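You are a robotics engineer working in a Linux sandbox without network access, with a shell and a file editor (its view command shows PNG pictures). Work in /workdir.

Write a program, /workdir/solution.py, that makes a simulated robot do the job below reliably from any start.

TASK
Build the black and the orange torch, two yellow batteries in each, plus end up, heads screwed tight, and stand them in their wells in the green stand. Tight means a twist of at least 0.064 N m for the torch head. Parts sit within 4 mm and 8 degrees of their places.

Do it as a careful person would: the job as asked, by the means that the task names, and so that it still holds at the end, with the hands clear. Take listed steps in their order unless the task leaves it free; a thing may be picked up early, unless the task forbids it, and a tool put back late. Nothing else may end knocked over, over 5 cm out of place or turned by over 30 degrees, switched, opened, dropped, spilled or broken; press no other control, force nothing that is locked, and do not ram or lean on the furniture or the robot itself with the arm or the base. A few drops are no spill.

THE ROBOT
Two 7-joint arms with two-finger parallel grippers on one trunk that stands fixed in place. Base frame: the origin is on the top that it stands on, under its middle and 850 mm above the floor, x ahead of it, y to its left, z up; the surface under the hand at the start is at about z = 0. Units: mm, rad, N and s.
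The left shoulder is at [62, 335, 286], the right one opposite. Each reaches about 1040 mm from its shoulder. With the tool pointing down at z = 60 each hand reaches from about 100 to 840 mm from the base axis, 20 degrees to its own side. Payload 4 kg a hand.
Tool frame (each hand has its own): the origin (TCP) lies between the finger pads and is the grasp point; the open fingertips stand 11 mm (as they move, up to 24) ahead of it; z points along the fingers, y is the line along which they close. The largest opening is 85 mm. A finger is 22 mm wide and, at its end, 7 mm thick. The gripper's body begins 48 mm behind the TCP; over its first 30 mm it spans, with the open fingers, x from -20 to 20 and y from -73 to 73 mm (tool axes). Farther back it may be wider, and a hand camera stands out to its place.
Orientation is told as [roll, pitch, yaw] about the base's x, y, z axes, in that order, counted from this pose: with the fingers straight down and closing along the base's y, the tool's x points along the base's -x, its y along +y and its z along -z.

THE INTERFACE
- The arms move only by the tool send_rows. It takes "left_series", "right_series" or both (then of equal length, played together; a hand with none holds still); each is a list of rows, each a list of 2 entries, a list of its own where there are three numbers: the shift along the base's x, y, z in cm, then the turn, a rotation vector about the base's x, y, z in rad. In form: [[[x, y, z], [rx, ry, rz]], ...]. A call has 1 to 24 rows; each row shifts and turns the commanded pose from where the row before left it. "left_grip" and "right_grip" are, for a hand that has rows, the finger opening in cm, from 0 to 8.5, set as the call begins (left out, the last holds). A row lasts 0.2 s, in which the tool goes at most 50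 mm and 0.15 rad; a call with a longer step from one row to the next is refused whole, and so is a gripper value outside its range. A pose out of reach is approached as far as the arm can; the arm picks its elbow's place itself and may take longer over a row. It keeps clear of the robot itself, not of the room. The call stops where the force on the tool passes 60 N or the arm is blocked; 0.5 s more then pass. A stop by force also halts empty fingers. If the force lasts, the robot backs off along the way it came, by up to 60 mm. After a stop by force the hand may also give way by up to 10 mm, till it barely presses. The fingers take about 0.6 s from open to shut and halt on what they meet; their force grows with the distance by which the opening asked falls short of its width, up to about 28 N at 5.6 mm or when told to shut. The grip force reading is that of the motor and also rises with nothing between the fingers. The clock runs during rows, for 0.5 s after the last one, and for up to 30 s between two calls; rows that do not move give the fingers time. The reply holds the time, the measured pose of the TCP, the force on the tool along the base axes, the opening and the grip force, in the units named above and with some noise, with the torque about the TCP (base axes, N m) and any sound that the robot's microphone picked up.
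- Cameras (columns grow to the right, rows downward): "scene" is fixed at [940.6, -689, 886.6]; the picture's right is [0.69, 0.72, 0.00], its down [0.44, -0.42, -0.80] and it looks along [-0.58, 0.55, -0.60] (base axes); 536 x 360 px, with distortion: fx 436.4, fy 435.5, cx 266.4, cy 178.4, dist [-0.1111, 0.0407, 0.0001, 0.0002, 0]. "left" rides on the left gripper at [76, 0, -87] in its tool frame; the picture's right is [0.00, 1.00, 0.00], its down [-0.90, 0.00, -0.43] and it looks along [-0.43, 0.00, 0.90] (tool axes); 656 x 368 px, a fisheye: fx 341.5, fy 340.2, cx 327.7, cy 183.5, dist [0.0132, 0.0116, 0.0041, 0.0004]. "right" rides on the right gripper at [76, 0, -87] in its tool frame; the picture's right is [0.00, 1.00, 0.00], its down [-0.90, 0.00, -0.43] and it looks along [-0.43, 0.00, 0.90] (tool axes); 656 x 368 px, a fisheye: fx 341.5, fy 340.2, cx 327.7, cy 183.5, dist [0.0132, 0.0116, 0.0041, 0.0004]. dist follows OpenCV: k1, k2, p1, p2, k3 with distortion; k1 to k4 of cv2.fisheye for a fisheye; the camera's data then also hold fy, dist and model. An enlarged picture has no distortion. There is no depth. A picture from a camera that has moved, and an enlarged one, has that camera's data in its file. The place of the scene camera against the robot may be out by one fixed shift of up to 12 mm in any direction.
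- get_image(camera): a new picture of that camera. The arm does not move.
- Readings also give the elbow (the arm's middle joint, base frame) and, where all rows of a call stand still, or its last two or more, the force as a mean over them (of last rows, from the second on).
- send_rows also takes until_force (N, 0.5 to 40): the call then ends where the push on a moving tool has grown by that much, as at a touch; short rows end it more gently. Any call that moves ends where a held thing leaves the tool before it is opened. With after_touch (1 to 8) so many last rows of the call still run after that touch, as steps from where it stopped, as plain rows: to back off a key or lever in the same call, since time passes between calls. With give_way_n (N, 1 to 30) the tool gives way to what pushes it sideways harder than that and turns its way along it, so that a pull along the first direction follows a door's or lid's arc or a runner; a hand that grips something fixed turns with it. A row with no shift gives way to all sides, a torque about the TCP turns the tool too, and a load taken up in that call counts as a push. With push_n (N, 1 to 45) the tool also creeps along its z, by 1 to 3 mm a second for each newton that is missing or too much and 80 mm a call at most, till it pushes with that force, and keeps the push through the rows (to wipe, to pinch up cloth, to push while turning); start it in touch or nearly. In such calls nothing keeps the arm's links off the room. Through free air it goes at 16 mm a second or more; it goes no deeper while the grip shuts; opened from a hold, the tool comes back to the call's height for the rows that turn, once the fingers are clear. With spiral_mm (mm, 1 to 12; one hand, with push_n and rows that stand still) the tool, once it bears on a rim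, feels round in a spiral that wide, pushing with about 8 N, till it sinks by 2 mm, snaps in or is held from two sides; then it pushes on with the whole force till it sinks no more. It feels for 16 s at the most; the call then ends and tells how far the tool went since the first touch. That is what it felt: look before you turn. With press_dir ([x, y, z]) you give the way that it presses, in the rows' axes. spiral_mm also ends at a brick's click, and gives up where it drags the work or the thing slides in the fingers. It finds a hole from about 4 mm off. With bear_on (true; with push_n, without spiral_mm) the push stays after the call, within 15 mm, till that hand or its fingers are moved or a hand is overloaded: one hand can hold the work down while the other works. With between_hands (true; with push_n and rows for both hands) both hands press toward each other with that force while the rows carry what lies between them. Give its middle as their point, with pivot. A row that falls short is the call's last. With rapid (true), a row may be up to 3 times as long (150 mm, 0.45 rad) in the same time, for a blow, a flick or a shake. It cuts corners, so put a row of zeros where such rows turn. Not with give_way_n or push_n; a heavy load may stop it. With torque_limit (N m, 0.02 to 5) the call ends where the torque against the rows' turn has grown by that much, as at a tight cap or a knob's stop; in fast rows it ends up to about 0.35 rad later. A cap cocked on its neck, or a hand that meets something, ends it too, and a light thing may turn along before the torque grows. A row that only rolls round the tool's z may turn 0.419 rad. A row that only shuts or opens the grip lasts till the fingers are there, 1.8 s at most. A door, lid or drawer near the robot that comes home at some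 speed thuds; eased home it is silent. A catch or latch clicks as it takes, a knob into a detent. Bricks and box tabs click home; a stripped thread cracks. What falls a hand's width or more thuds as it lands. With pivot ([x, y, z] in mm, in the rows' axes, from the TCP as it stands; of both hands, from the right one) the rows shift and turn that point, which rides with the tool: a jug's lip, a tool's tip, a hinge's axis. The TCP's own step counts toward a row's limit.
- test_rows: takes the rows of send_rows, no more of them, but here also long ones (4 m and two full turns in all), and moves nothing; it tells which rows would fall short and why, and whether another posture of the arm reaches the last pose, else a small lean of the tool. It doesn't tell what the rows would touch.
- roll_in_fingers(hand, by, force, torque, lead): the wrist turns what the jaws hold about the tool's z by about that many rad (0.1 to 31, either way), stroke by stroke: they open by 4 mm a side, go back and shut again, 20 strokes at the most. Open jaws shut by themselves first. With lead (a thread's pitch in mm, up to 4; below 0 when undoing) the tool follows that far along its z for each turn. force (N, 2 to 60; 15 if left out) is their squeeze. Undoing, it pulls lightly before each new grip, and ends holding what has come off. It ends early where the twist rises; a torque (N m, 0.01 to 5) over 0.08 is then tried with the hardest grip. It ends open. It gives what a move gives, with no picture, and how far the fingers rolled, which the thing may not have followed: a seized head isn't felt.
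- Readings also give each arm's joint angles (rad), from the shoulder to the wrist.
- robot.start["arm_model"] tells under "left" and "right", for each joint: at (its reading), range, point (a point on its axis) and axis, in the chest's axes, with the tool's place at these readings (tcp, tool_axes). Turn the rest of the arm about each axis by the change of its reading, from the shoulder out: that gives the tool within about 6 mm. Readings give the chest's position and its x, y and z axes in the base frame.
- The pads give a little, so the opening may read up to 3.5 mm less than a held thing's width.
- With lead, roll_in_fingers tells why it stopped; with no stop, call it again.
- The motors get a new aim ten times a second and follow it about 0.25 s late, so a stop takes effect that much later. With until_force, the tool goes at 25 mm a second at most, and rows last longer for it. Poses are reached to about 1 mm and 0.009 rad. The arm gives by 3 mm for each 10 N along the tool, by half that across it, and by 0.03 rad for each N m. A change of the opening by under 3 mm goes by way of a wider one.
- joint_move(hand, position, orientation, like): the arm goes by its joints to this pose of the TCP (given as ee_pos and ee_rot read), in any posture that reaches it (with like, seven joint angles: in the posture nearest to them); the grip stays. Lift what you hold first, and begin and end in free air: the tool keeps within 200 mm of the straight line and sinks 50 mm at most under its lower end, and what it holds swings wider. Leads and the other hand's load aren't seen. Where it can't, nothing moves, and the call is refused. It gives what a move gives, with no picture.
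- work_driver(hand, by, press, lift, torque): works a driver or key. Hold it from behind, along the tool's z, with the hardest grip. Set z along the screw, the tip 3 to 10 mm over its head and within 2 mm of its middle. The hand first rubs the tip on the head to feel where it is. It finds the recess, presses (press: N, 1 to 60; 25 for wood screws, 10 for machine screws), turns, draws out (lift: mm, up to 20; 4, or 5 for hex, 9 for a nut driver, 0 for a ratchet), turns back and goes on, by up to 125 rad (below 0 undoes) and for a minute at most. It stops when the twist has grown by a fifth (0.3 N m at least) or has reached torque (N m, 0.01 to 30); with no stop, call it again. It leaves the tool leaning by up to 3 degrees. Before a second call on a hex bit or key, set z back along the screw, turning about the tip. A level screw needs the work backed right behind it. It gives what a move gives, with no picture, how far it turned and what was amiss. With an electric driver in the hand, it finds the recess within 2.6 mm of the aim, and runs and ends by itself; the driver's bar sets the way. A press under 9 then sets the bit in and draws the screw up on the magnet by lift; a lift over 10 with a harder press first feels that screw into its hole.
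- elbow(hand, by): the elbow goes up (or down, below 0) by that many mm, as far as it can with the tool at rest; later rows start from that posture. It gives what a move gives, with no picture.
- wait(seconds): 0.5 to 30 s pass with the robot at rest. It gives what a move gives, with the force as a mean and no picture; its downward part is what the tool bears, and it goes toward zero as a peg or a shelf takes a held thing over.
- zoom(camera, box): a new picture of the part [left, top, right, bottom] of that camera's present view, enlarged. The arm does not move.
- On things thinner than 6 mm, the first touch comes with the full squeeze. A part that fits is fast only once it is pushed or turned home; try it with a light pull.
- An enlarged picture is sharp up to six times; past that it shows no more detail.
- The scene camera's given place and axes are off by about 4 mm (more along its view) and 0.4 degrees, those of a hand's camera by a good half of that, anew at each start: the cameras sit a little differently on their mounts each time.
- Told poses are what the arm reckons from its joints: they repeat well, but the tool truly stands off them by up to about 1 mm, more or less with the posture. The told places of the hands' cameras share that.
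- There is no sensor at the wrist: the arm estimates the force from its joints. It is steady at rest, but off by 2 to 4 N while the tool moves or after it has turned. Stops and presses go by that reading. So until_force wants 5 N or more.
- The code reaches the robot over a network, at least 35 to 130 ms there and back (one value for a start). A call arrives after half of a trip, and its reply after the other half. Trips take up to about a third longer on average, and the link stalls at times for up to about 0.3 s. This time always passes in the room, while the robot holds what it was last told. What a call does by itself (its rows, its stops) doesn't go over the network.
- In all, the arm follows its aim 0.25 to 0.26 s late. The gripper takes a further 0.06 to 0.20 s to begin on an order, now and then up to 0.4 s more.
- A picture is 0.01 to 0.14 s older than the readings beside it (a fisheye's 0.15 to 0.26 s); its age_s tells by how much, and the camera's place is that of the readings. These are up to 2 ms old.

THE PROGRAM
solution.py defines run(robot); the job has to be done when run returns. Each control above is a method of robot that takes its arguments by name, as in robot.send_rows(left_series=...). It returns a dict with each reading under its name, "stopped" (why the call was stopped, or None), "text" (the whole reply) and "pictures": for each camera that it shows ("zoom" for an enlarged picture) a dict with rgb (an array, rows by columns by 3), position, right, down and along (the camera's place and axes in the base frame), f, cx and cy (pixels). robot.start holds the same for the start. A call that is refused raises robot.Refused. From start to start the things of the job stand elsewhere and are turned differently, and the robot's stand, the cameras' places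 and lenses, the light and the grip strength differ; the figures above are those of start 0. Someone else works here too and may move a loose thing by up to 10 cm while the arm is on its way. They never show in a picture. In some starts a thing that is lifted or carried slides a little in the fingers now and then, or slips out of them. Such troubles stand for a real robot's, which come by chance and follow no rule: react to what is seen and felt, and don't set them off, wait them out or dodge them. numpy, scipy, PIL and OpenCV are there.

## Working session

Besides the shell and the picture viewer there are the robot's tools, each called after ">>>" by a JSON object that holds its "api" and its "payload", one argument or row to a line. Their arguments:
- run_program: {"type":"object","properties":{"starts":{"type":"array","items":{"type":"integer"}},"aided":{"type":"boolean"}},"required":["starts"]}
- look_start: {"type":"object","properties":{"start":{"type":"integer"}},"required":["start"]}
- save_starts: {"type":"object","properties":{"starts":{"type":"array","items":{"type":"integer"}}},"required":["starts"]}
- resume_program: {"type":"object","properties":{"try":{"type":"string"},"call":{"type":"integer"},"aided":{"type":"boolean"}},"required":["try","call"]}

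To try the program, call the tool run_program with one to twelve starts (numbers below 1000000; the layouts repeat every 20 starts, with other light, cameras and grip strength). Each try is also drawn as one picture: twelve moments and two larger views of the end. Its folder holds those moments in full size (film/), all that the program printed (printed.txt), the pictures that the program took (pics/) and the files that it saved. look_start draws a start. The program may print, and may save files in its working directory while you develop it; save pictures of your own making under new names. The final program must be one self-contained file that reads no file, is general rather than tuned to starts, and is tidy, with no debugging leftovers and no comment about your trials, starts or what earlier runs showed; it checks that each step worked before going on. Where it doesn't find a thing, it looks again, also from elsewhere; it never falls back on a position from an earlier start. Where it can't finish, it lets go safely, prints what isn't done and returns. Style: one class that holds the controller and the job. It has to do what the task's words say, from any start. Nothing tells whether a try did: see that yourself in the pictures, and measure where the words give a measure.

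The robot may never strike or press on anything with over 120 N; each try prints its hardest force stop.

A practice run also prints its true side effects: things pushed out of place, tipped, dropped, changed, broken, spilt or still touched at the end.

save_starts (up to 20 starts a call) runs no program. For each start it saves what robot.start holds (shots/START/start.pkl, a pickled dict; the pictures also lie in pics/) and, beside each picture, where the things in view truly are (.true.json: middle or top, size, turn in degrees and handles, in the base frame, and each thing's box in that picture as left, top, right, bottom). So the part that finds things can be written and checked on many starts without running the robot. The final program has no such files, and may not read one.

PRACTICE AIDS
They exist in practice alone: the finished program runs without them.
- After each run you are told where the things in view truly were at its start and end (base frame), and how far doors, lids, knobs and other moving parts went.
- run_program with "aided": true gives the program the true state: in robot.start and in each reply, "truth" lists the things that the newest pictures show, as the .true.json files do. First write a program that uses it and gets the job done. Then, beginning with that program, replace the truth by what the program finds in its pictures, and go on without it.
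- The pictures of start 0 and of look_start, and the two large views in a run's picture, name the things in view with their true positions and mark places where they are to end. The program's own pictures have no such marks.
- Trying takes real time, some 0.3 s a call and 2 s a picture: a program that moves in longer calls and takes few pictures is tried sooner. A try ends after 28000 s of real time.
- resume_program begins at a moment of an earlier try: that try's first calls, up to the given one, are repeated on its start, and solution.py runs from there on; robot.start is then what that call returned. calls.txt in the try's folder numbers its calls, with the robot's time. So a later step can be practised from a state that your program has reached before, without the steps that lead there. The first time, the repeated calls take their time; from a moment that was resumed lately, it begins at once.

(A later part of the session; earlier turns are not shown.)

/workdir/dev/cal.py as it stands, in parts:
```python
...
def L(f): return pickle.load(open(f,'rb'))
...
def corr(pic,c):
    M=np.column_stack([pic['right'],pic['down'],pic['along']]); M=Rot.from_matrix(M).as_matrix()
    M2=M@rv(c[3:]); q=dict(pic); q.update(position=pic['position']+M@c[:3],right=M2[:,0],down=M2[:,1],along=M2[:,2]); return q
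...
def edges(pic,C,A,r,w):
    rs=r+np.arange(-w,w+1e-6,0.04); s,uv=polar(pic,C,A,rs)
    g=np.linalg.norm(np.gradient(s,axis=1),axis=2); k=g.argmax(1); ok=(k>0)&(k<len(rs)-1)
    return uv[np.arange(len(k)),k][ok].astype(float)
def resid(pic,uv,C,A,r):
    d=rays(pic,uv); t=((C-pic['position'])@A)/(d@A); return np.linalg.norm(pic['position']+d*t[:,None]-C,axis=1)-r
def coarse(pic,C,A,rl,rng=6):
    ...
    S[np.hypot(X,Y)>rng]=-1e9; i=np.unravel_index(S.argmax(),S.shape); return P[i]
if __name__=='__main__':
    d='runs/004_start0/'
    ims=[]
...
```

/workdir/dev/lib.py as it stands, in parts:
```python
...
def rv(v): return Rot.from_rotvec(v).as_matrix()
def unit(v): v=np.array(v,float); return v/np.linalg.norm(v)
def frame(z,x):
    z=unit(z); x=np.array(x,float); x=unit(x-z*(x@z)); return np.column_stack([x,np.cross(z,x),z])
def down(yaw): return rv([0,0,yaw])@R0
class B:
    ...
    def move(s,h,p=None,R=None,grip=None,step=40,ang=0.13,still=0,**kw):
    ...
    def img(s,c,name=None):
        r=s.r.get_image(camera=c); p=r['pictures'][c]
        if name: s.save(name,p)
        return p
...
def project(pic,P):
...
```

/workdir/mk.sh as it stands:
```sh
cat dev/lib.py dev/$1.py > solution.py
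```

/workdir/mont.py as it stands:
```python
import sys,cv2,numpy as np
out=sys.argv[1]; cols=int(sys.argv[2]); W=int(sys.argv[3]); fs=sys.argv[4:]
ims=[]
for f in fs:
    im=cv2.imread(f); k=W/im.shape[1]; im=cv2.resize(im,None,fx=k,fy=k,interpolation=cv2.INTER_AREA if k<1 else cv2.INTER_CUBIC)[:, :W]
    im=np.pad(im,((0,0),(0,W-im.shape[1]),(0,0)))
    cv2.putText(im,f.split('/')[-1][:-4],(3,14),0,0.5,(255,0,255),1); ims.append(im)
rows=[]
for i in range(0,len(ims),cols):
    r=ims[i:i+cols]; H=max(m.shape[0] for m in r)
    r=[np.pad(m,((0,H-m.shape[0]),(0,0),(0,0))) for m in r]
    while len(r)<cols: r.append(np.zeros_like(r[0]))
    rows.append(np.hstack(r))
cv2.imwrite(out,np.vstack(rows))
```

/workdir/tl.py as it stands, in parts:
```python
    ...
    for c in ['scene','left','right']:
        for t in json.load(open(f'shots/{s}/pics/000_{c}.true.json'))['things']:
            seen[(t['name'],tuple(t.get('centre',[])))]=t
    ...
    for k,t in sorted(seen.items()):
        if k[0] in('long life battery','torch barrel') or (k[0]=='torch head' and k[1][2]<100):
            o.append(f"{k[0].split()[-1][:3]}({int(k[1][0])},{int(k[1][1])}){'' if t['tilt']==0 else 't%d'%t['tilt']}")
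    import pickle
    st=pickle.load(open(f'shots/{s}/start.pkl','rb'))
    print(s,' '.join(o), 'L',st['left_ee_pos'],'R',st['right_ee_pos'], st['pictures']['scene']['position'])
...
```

View /workdir/v/a.png

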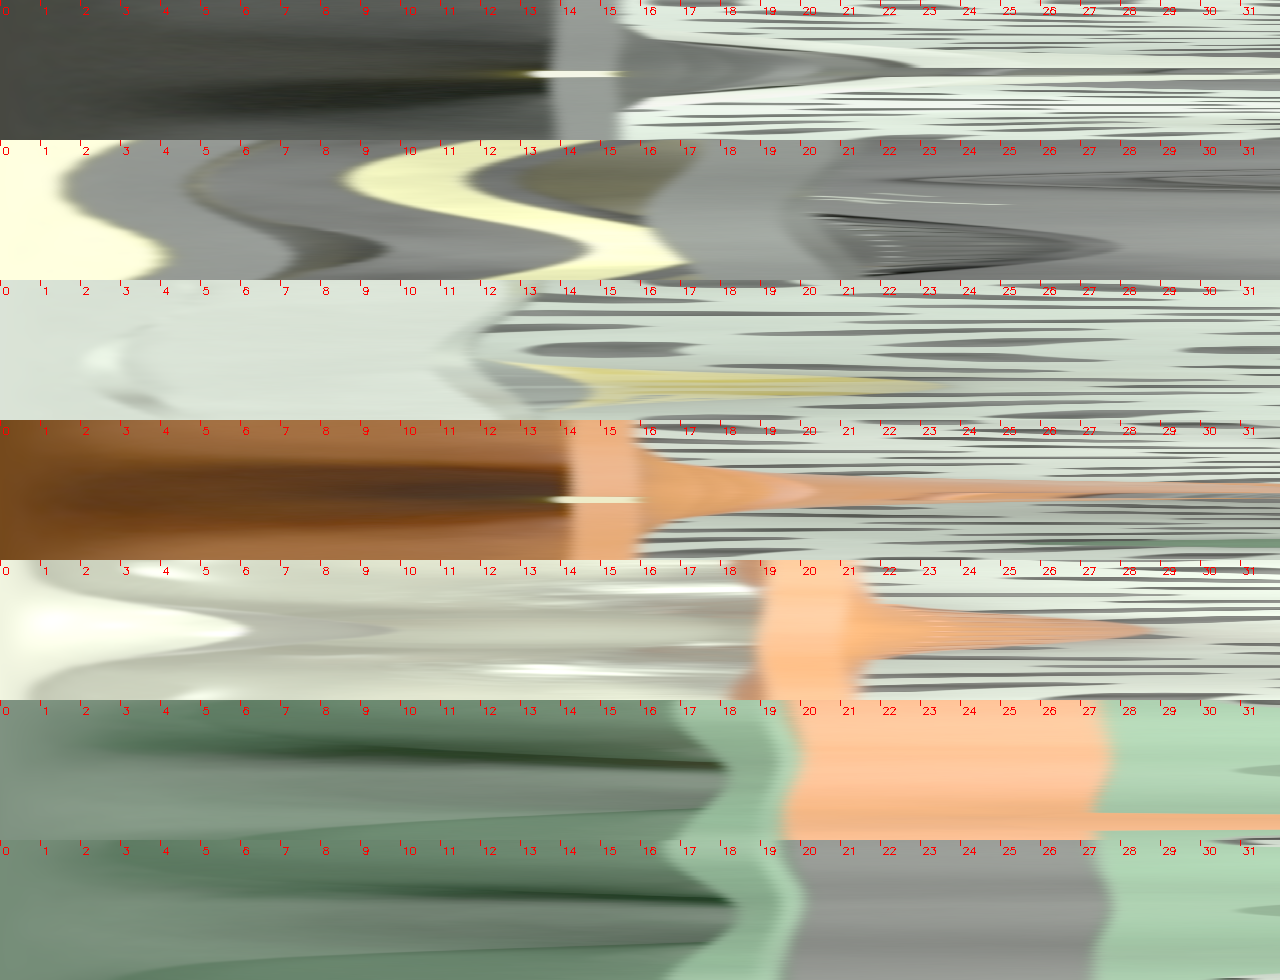

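```bash
cd /workdir; cat > dev/cal2.py <<'E'
exec(open('dev/cal.py').read().split("if __name__")[0])
d='runs/004_start0/'
sets={'l':[('bb',[342.3,262.5,222],[.07,-.12,.99],[13.9,15.6]),('bh',[323,177,66],[0,0,1],[16.8])],
 'r':[('ob',[287,-124,122],[0,0,1],[14.2,15.9]),('oh',[207,-97,30],[0,0,1],[19.1]),('wo',[395,-267,40],[0,0,1],[19.7,27.5]),('wb',[395,-183,40],[0,0,1],[19.7,27.5])]}
for h,objs in sets.items():
    obs=[]
    for k,(n,C,A,rl) in enumerate(objs):
        A=unit(A)
        for f in sorted(glob.glob(d+f'{n}_{h}_*.pkl')):
            pic=L(f); c=coarse(pic,np.array(C,float),A,rl,8)
            print(f[-16:],c.round(1))
            for j,r in enumerate(rl): obs.append((k,j,pic,edges(pic,c,A,r,0.7),f))
    x0=[0]*6
    for n,C,A,rl in objs: x0+=list(C)+list(A[:2])+(list(rl)+[0])[:2]
    def res(x,sep=False):
        o=[]
        for k,j,pic,uv,f in obs:
            p=x[6+7*k:13+7*k]; A=np.array([p[3],p[4],np.sqrt(1-p[3]**2-p[4]**2)])
            o.append(resid(corr(pic,x[:6]*[1,1,1,.01,.01,.01]),uv,p[:3],A,p[5+j]))
        if sep: return o
        return np.concatenate(o+[x[:6]*[.02,.02,.02,.1,.1,.1]])
    r=least_squares(res,x0,loss='cauchy',f_scale=.15)
    print(h,'cam',r.x[:6].round(3))
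    for k,o in enumerate(objs): print(o[0],r.x[6+7*k:13+7*k].round(3))
    print([round(float(np.median(np.abs(e))),2) for e in res(r.x,True)])
E
python3 dev/cal2.py
```

```text
0/bb_l_0_110.pkl [345.  260.9 221.6]
t0/bb_l_0_40.pkl [344.2 260.6 221.6]
0/bb_l_1_110.pkl [347.3 264.9 221.9]
t0/bb_l_1_40.pkl [347.4 264.4 221.9]
0/bb_l_2_110.pkl [343.7 268.  222.6]
t0/bb_l_2_40.pkl [344.4 268.2 222.5]
0/bb_l_3_110.pkl [340.5 264.4 222.4]
t0/bb_l_3_40.pkl [340.2 265.6 222.5]
0/bh_l_0_150.pkl [328.7 176.8  66. ]
t0/bh_l_0_50.pkl [327.6 176.4  66. ]
l cam [ -6.249 -10.503  17.392  -0.217   5.522 -12.226]
bb [ 3.43668e+02  2.64405e+02  1.97845e+02  8.90000e-02 -1.09000e-01
  1.40940e+01  1.58420e+01]
bh [ 3.24248e+02  1.75953e+02  4.35820e+01 -3.00000e-03  2.00000e-03
  1.68350e+01  0.00000e+00]
[0.11, 0.12, 0.12, 0.12, 0.1, 0.14, 0.16, 0.16, 0.05, 0.04, 0.02, 0.08, 0.08, 0.11, 0.12, 0.21, 0.64, 0.04]
0/ob_r_0_110.pkl [ 289.7 -124.5  122. ]
t0/ob_r_0_40.pkl [ 290.1 -124.   122. ]
0/ob_r_1_110.pkl [ 287.1 -123.9  122. ]
t0/ob_r_1_40.pkl [ 287. -123.  122.]
0/ob_r_2_110.pkl [ 287.9 -125.4  122. ]
t0/ob_r_2_40.pkl [ 287.  -124.8  122. ]
0/ob_r_3_110.pkl [ 286.1 -125.2  122. ]
t0/ob_r_3_40.pkl [ 286.8 -124.6  122. ]
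0/oh_r_0_120.pkl [206.8 -98.5  30. ]
0/oh_r_0_200.pkl [207.  -98.5  30. ]
0/oh_r_1_120.pkl [206.8 -98.2  30. ]
0/oh_r_1_200.pkl [206.8 -98.4  30. ]
0/oh_r_2_120.pkl [207.1 -96.7  30. ]
0/oh_r_2_200.pkl [207.6 -97.6  30. ]
0/oh_r_3_120.pkl [208.8 -97.9  30. ]
0/oh_r_3_200.pkl [208.6 -98.8  30. ]
0/wo_r_0_120.pkl [ 396.8 -267.9   40. ]
0/wo_r_0_200.pkl [ 396.5 -268.7   40. ]
0/wo_r_1_120.pkl [ 395.9 -267.2   40. ]
0/wo_r_1_200.pkl [ 395.3 -267.9   40. ]
0/wb_r_0_120.pkl [ 396.2 -183.3   40. ]
0/wb_r_0_200.pkl [ 395.9 -183.9   40. ]
r cam [ -5.08    5.059 -12.313  -0.228   2.27   -3.206]
ob [ 2.88143e+02 -1.25168e+02  1.38058e+02 -0.00000e+00  1.00000e-02
  1.40690e+01  1.57910e+01]
oh [ 2.0762400e+02 -9.8610000e+01  4.5892000e+01 -2.9000000e-02
  2.4000000e-02  1.8712000e+01  2.4488086e+04]
wo [ 3.95787e+02 -2.68433e+02  5.64730e+01 -3.00000e-03 -8.00000e-03
  1.94460e+01  2.71190e+01]
wb [ 3.94647e+02 -1.84353e+02  5.78820e+01 -2.00000e-03 -2.00000e-03
  1.93460e+01  2.69260e+01]
[0.08, 0.12, 0.11, 0.16, 0.2, 0.18, 0.05, 0.06, 1.01, 1.01, 0.18, 0.19, 0.5, 0.47, 0.08, 0.09, 0.1, 0.19, 0.05, 0.08, 0.46, 0.1, 0.09, 0.32, 0.11, 0.1, 0.09, 0.06, 0.06, 0.05, 0.37, 0.48, 0.03, 0.03, 0.05, 0.04]/workdir/dev/cal2.py:18: RuntimeWarning: invalid value encountered in sqrt
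  p=x[6+7*k:13+7*k]; A=np.array([p[3],p[4],np.sqrt(1-p[3]**2-p[4]**2)])
```

```bash
cd /workdir; cat > dev/ortho.py <<'E'
exec(open('dev/lib.py').read())
import json
def truth(s):
    seen={}
    for c in ['scene','left','right']:
        for t in json.load(open(f'shots/{s}/pics/000_{c}.true.json'))['things']:
            seen[(t['name'],tuple(t.get('centre',[])))]=t
    return list(seen.values())
def offset(s):
    t=[t for t in truth(s) if t['name']=='torch barrel' and t['tilt']>3][0]
    return np.array([round((t['centre'][0]-338)/50)*50,round((t['centre'][1]-270)/50)*50,0.])
ST=[pickle.load(open(f'shots/{s}/start.pkl','rb')) for s in range(20)]
if __name__=='__main__':
    print([tuple(offset(s)[:2].astype(int).tolist()) for s in range(20)])
    xs=np.arange(760,-200,-1.); ys=np.arange(800,-800,-1.); Y,X=np.meshgrid(ys,xs)
    out=[]
    for s in [2,5,6,8,9,12,16,18,19,1,10]:
        pic=ST[s]['pictures']['scene']; P=np.stack([X,Y,0*X+20],-1).reshape(-1,3)+offset(s)
        uv=project(pic,P).reshape(len(xs),len(ys),2).astype(np.float32)
        im=cv2.remap(pic['rgb'],uv[...,0],uv[...,1],cv2.INTER_CUBIC).astype(np.float32)
        im[(uv[...,0]<0)|(uv[...,0]>535)|(uv[...,1]<0)|(uv[...,1]>359)]=np.nan; out.append(im)
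    m=np.nan_to_num(np.nanpercentile(np.array(out),35,axis=0) if 0 else np.nanmedian(np.array(out),0)).astype(np.uint8)[...,::-1].copy()
    for x in range(-100,800,100): cv2.line(m,(0,760-x),(1600,760-x),(255,0,255),1); cv2.putText(m,str(x),(2,757-x),0,.5,(0,0,255),1)
    for y in range(-700,800,100): cv2.line(m,(800-y,0),(800-y,960),(255,0,255),1); cv2.putText(m,str(y),(802-y,14),0,.5,(0,0,255),1)
    cv2.imwrite('v/a.png',m)
E
python3 dev/ortho.py 2>&1 | tail -3
cat > dev/e3.py <<'E'
def run(robot):
    b=B(robot)
    b.move('right',[300,-200,362])
    b.move('right',[250,-150,330],down(0))
    b.move('left',[250,200,420])
    b.move('left',[250,100,400],frame([0,-1,-0.35],[0,0,1]) if 0 else rv([0,0,1.57])@down(0))
    b.move('left',[300,170,400],rv([0,0,3.14])@down(0))
    b.move('left',[300,170,400],rv([0,0,4.71])@down(0))
    b.move('left',[300,100,330],rv([-1.1,0,0])@down(4.71))
    b.img('left','hand_a')
    b.move('right',R=down(-1.57),grip=45)
    b.img('left','hand_b')
    b.move('right',grip=26,still=4)
    b.img('left','hand_c')
    b.img('scene','scene')
    print(robot.test_rows(left_series=[[[0,-80,0],[0,0,0]]]))
    print(robot.test_rows(right_series=[[[-25,15,-25],[0,0,0]]]))
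    print(robot.test_rows(right_series=[[[0,0,-5],[0,0,0]]]))
E
sh mk.sh e3
```

```text
/workdir/dev/ortho.py:22: RuntimeWarning: All-NaN slice encountered
  m=np.nan_to_num(np.nanpercentile(np.array(out),35,axis=0) if 0 else np.nanmedian(np.array(out),0)).astype(np.uint8)[...,::-1].copy()
[(0, 0), (50, -100), (50, -150), (0, 0), (50, -50), (0, 0), (0, 0), (50, -100), (0, 0), (0, 100), (50, 50), (0, 0), (50, -50), (50, -50), (0, -50), (50, 0), (50, -100), (50, -100), (50, -50), (0, 0)]
```

View /workdir/v/a.png

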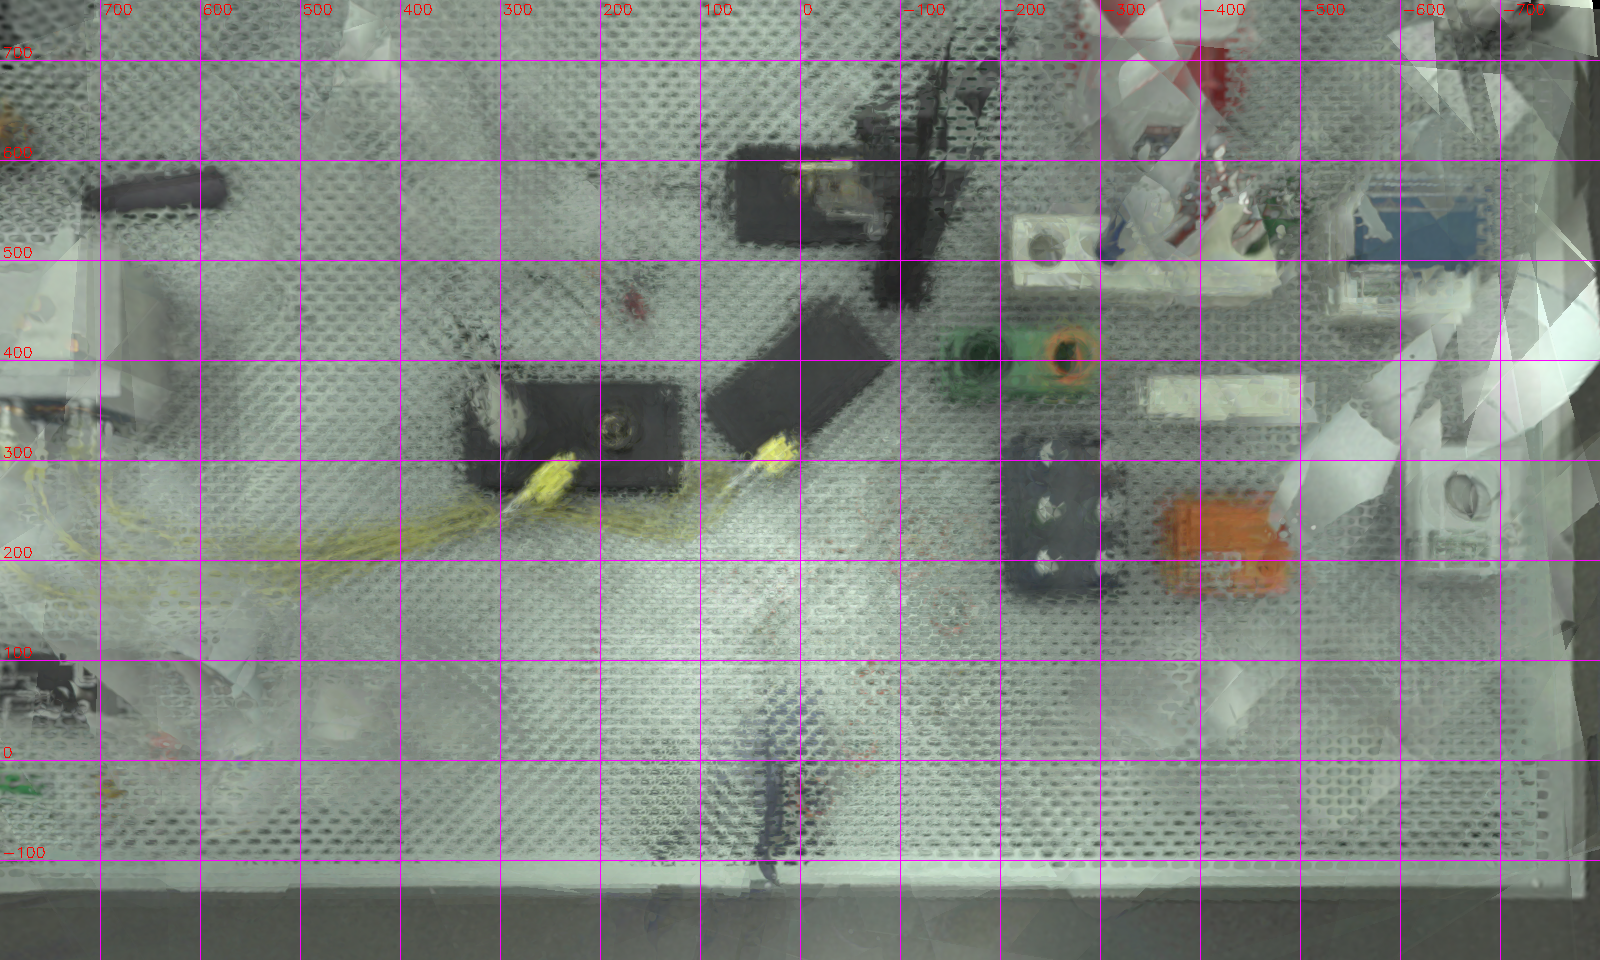

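>>> {"api": "run_program", "payload": {
  "starts": [0],
  "aided": true
}}

```text
start 0: the program ran to its end; ended at 21 s after 16 calls; force stops 0; side effects: none; picture: runs/005_start0/film.png
truly, at the start (base frame, mm): torch barrel middle [338.0, 270.0, 162.0], turned -81.0 degrees; long life battery middle [493.0, 229.0, 25.0], turned -31.0 degrees; long life battery middle [284.0, -174.0, 25.0], turned -2.0 degrees; torch barrel middle [287.0, -124.0, 61.0], turned -67.0 degrees; long life battery middle [71.0, -133.0, 25.0], turned 52.0 degrees; long life battery middle [157.0, 161.0, 25.0], turned 106.0 degrees; torch head middle [323.0, 177.0, 51.0], turned -90.0 degrees; torch head middle [207.0, -97.0, 15.0], turned -87.0 degrees; inspection lamp switch middle [475.0, -98.0, 441.0], turned to -18.0 degrees (shut -18.0, open 18.0); black torch switch middle [320.0, 265.0, 181.0], slid to -0.0 (shut 0.0, open 7.0); torch head middle [500.0, -308.0, 135.0], turned -82.0 degrees; optical fibre middle [350.0, 48.0, 60.0]; torch head middle [500.0, -373.0, 135.0], turned -102.0 degrees; blue torch switch middle [481.0, -310.0, 87.0], slid to 0.0 (shut 0.0, open 7.0); optical fibre middle [372.0, 274.0, 97.0]; limit switch roller lever middle [293.0, 115.0, 26.0], turned to -0.0 degrees (shut 0.0, open 9.0)
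truly, at the end (base frame, mm): torch barrel middle [338.0, 270.0, 162.0], turned -81.0 degrees; long life battery middle [493.0, 229.0, 25.0], turned -31.0 degrees; long life battery middle [284.0, -174.0, 25.0], turned -2.0 degrees; torch barrel middle [287.0, -124.0, 61.0], turned -67.0 degrees; long life battery middle [71.0, -133.0, 25.0], turned 52.0 degrees; long life battery middle [157.0, 161.0, 25.0], turned 106.0 degrees; torch head middle [323.0, 177.0, 51.0], turned -90.0 degrees; torch head middle [207.0, -97.0, 15.0], turned -87.0 degrees; inspection lamp switch middle [475.0, -98.0, 441.0], turned to -18.0 degrees (shut -18.0, open 18.0); optical fibre middle [350.0, 48.0, 60.0]; limit switch roller lever middle [293.0, 115.0, 26.0], turned to -0.0 degrees (shut 0.0, open 9.0); sprung fixture plate middle [324.0, 245.0, 57.0], slid to -0.0 (shut 0.0, open 4.0); rechargeable battery middle [245.0, -244.0, 29.0], turned -90.0 degrees; alkaline battery middle [297.0, -246.0, 29.0], turned -40.0 degrees; alkaline battery middle [193.0, -242.0, 29.0], turned -140.0 degrees; rechargeable battery middle [245.0, -301.0, 29.0], turned -65.0 degrees
truly, parts that move: inspection lamp switch turns from -18 (shut) to 18 (open) degrees: -18 at the start, -18 to -18 on the way, -18 at the end; black torch switch slides from 0 (shut) to 7 (open) mm: -0 at the start, -0 to -0 on the way, -0 at the end; blue torch switch slides from 0 (shut) to 7 (open) mm: 0 at the start, 0 to 0 on the way, 0 at the end; limit switch roller lever turns from 0 (shut) to 9 (open) degrees: -0 at the start, -0 to -0 on the way, -0 at the end; sprung fixture plate slides from 0 (shut) to 4 (open) mm: -0 at the start, -0 to -0 on the way, -0 at the end
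1.0, 'tilt': 8, 'foot_top_z': [99.0, 226.0]}, {'name': 'long life battery', 'centre': [493.0, 229.0, 25.0], 'size': [26.0, 26.0, 50.0], 'yaw': -31.0, 'tilt': 0, 'foot_top_z': [0.0, 50.0]}, {'name': 'long life battery', 'centre': [284.0, -174.0, 25.0], 'size': [26.0, 26.0, 50.0], 'yaw': -2.0, 'tilt': 0, 'foot_top_z': [0.0, 50.0]}, {'name': 'torch barrel', 'centre': [287.0, -124.0, 61.0], 'size': [33.0, 34.0, 122.0], 'yaw': -67.0, 'tilt': 0, 'foot_top_z': [0.0, 122.0]}, {'name': 'long life battery', 'centre': [71.0, -133.0, 25.0], 'size': [26.0, 26.0, 50.0], 'yaw': 52.0, 'tilt': 0, 'foot_top_z': [0.0, 50.0]}, {'name': 'long life battery', 'centre': [157.0, 161.0, 25.0], 'size': [26.0, 26.0, 50.0], 'yaw': 106.0, 'tilt': 0, 'foot_top_z': [0.0, 50.0]}, {'name': 'torch head', 'centre': [323.0, 177.0, 51.0], 'size': [43.0, 43.0, 30.0], 'yaw': -90.0, 'tilt': 180, 'foot_top_z': [36.0, 66.0]}, {'name': 'torch head', 'centre': [207.0, -97.0, 15.0], 'size': [43.0, 43.0, 30.0], 'yaw': -87.0, 'tilt': 0, 'foot_top_z': [0.0, 30.0]}, {'name': 'black torch switch', 'centre': [320.0, 265.0, 181.0], 'handles': [[319.0, 265.0, 181.0]], 'moves': 'slides', 'axis': [0.07, -0.12, 0.99], 'now': -0.0, 'shut_open': [0.0, 7.0]}, {'name': 'inspection lamp switch', 'centre': [475.0, -98.0, 441.0], 'handles': [[473.0, -98.0, 446.0]], 'moves': 'turns', 'axis': [0.0, 1.0, 0.0], 'pivot': [479.0, -98.0, 428.0], 'now': -18.0, 'shut_open': [-18.0, 18.0]}, {'name': 'optical fibre', 'centre': [350.0, 48.0, 60.0], 'corners': [[366.0, 32.0, 79.0], [345.0, 56.0, 33.0], [345.0, 56.0, 33.0], [366.0, 32.0, 79.0]], 'top_z': 79.0}, {'name': 'optical fibre', 'centre': [372.0, 274.0, 97.0], 'corners': [[376.0, 269.0, 100.0], [368.0, 283.0, 48.0], [359.0, 276.0, 144.0], [375.0, 269.0, 95.0]], 'top_z': 145.0}, {'name': 'limit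 switch roller lever', 'centre': [293.0, 115.0, 26.0], 'moves': 'turns', 'axis': [0.0, 1.0, 0.0], 'pivot': [275.0, 114.0, 21.0], 'now': -0.0, 'shut_open': [0.0, 9.0]}, {'name': 'optical fibre', 'centre': [309.0, 309.0, 106.0], 'corners': [[331.0, 326.0, 48.0], [312.0, 330.0, 88.0], [299.0, 278.0, 147.0], [314.0, 269.0, 146.0]], 'top_z': 147.0}, {'name': 'sprung fixture plate', 'centre': [324.0, 245.0, 57.0], 'handles': [[288.0, 155.0, 42.0]], 'moves': 'slides', 'axis': [0.0, 0.0, -1.0], 'now': -0.0, 'shut_open': [0.0, 4.0]}, {'name': 'rechargeable battery', 'centre': [245.0, -244.0, 29.0], 'size': [26.0, 26.0, 50.0], 'yaw': -90.0, 'tilt': 0, 'foot_top_z': [4.0, 54.0]}], 'pictures': {}}
```

```bash
cd /workdir; d=runs/005_start0; grep -o "^{'stopped.*'clock'" $d/printed.txt | sed 's/clock: .*chest axes/.../' | cut -c1-900; grep -o "^{'stopped.*" $d/printed.txt | python3 -c "
import sys
for l in sys.stdin:
    d=eval(l); print({k:v for k,v in d.items() if k not in ('truth','text') and not k.startswith(('left_','right_','chest'))}); print(d['text'][:500])"; grep ^move $d/printed.txt | cut -c1-80 | tail -4; python3 mont.py v/a.png 2 900 $d/hand_a.png $d/hand_b.png $d/hand_c.png $d/scene.png
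```

```text
{'stopped': None, 'left hand would fall short': 'row 1 (row 1: the arm would meet the other arm; short by 432.0 mm and 0.0 rad; no clear posture reaches the last pose from here)', 'pictures': {}}
left hand would fall short: row 1 (row 1: the arm would meet the other arm; short by 432.0 mm and 0.0 rad; no clear posture reaches the last pose from here)
{'stopped': None, 'right hand would fall short': "row 1 (row 1: the arm would meet the robot's body; short by 75.0 mm and 0.0 rad; no clear posture reaches the last pose from here)", 'pictures': {}}
right hand would fall short: row 1 (row 1: the arm would meet the robot's body; short by 75.0 mm and 0.0 rad; no clear posture reaches the last pose from here)
{'stopped': None, 'every row is in reach': '', 'pictures': {}}
every row is in reach
move left t 13.4 p [299.8, 169.0, 400.2] r [0.0, -0.004, -1.576] F [0.6, -1.5, 1
move left t 15.8 p [300.0, 99.9, 330.1] r [0.009, -1.098, -1.581] F [0.1, -0.2, 
move right t 19.0 p [250.7, -150.0, 329.4] r [0.002, -0.002, -1.564] F [-2.0, 0.
move right t 21.0 p [250.6, -149.9, 329.4] r [0.0, -0.002, -1.569] F [-2.3, 1.0,
```

View /workdir/v/a.png

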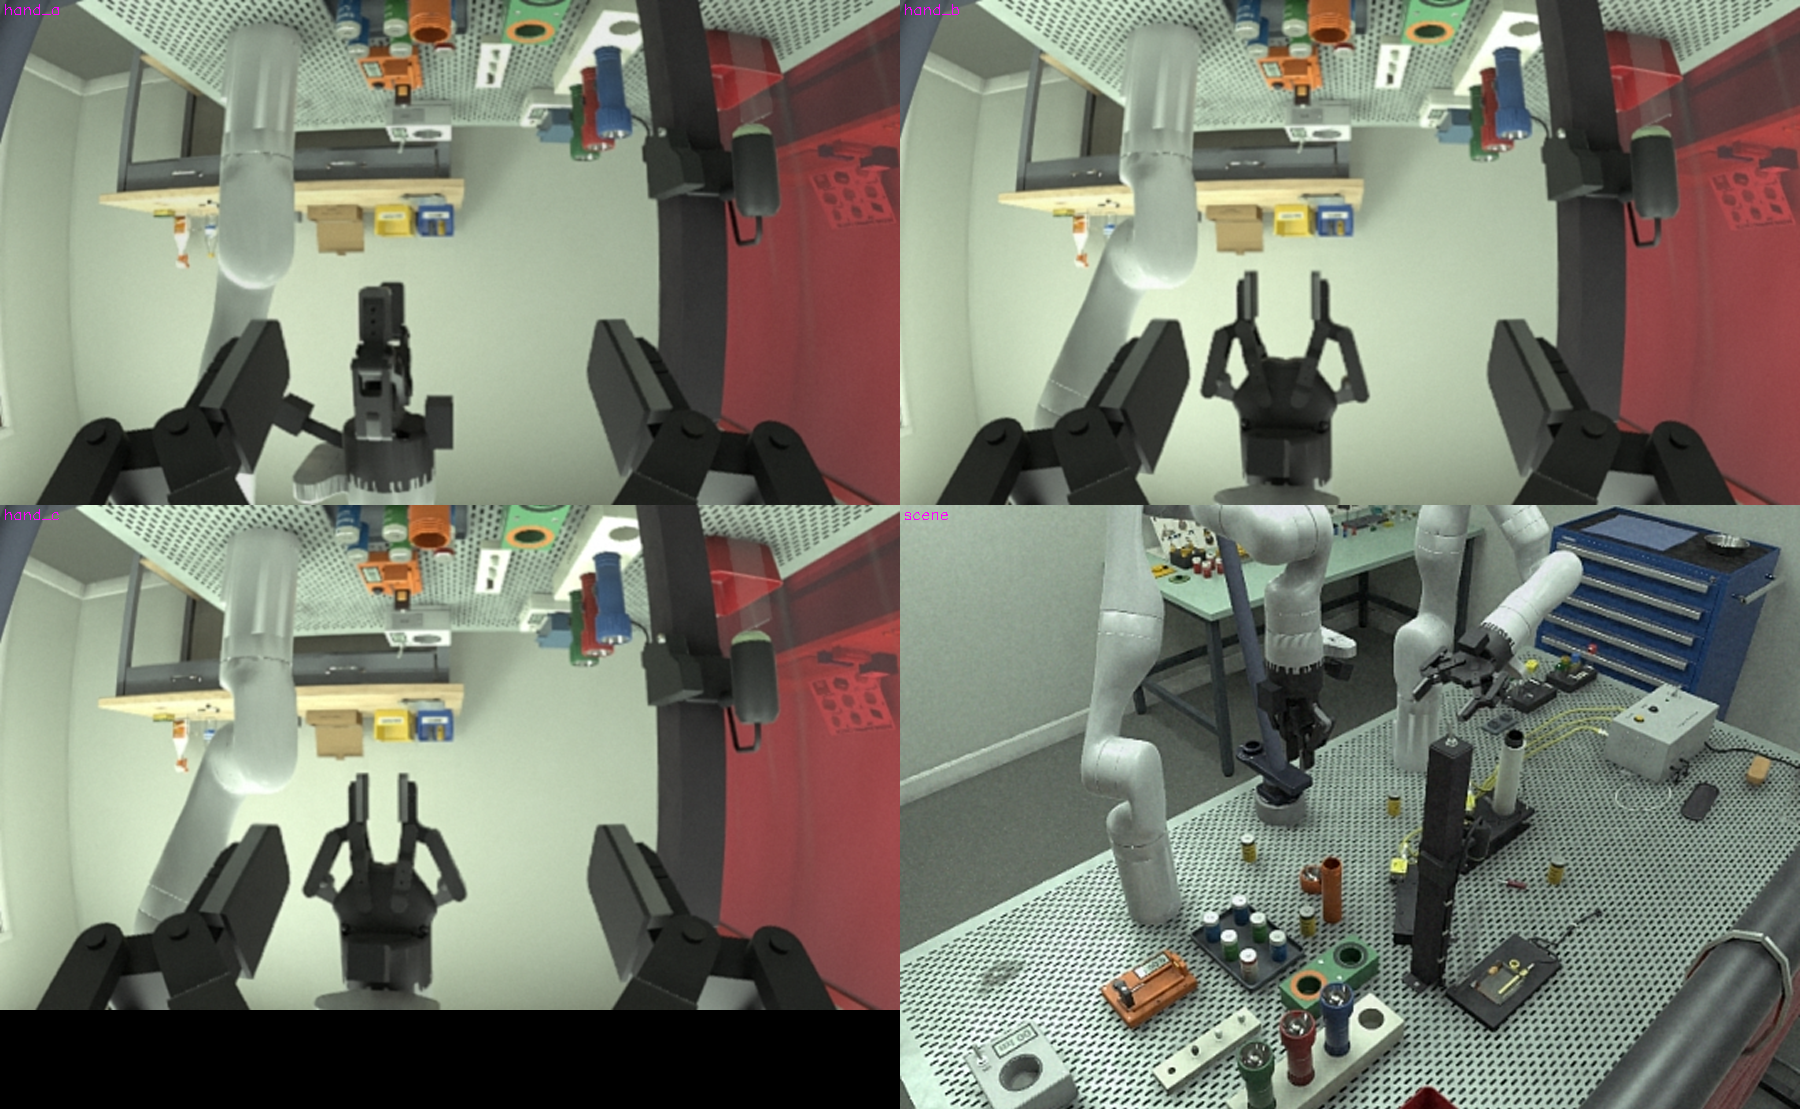

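```bash
cd /workdir; cat > dev/rect.py <<'E'
exec(open('dev/lib.py').read())
def L(f): return pickle.load(open(f,'rb'))
def rect(pic,O,U,V,ur,vr,k=3,grid=20):
    us=np.arange(ur[0],ur[1],1/k); vs=np.arange(vr[0],vr[1],1/k); A,Bv=np.meshgrid(us,vs)
    P=np.array(O)+A[...,None]*np.array(U)+Bv[...,None]*np.array(V)
    uv=project(pic,P.reshape(-1,3)).reshape(len(vs),len(us),2).astype(np.float32)
    m=cv2.remap(pic['rgb'],uv[...,0],uv[...,1],cv2.INTER_CUBIC); m=(np.sqrt(m/255.)*255).astype(np.uint8)[...,::-1].copy()
    o=m.copy()
    for u in range(int(np.ceil(ur[0]/grid))*grid,ur[1],grid): x=int((u-ur[0])*k); cv2.line(o,(x,0),(x,9999),(255,0,255),1); cv2.putText(m,str(u),(x+1,10),0,.35,(0,0,255)); cv2.putText(o,str(u),(x+1,10),0,.35,(0,0,255))
    for v in range(int(np.ceil(vr[0]/grid))*grid,vr[1],grid): y=int((v-vr[0])*k); cv2.line(o,(0,y),(9999,y),(255,0,255),1); cv2.putText(m,str(v),(1,y-1),0,.35,(0,0,255)); cv2.putText(o,str(v),(1,y-1),0,.35,(0,0,255))
    return cv2.addWeighted(m,.65,o,.35,0)
if __name__=='__main__':
    d='runs/005_start0/'
    a=rect(L(d+'hand_a.pkl'),[250,-150,330],[-1,0,0],[0,0,-1],(-80,120),(-190,40),2.6)
    b=rect(L(d+'hand_b.pkl'),[250.7,-150,329.4],[-1,0,0],[0,0,-1],(-100,100),(-190,40),2.6)
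    c=rect(L(d+'hand_c.pkl'),[250.6,-150,329.4],[-1,0,0],[0,0,-1],(-100,100),(-190,40),2.6)
    cv2.imwrite('v/a.png',np.hstack([a,b,c]))
    exec(open('dev/ortho.py').read().split("if __name__")[0])
    ims=[]
    # furniture profiles, seen across
    ims.append(rect(ST[13]['pictures']['scene'],offset(13)+[0,-98,0],[1,0,0],[0,0,-1],(350,700),(-480,20),1.2,50))
    ims.append(rect(ST[7]['pictures']['scene'],offset(7)+[0,-98,0],[1,0,0],[0,0,-1],(350,700),(-480,20),1.2,50))
    ims.append(rect(ST[3]['pictures']['scene'],offset(3)+[475,0,0],[0,1,0],[0,0,-1],(-250,100),(-480,20),1.2,50))
    ims.append(rect(ST[13]['pictures']['scene'],[0,0,0],[1,0,0],[0,0,-1],(-200,150),(-480,20),1.2,50))
    cv2.imwrite('v/b.png',np.hstack(ims))
E
python3 dev/rect.py
```

```text
(no output)
```

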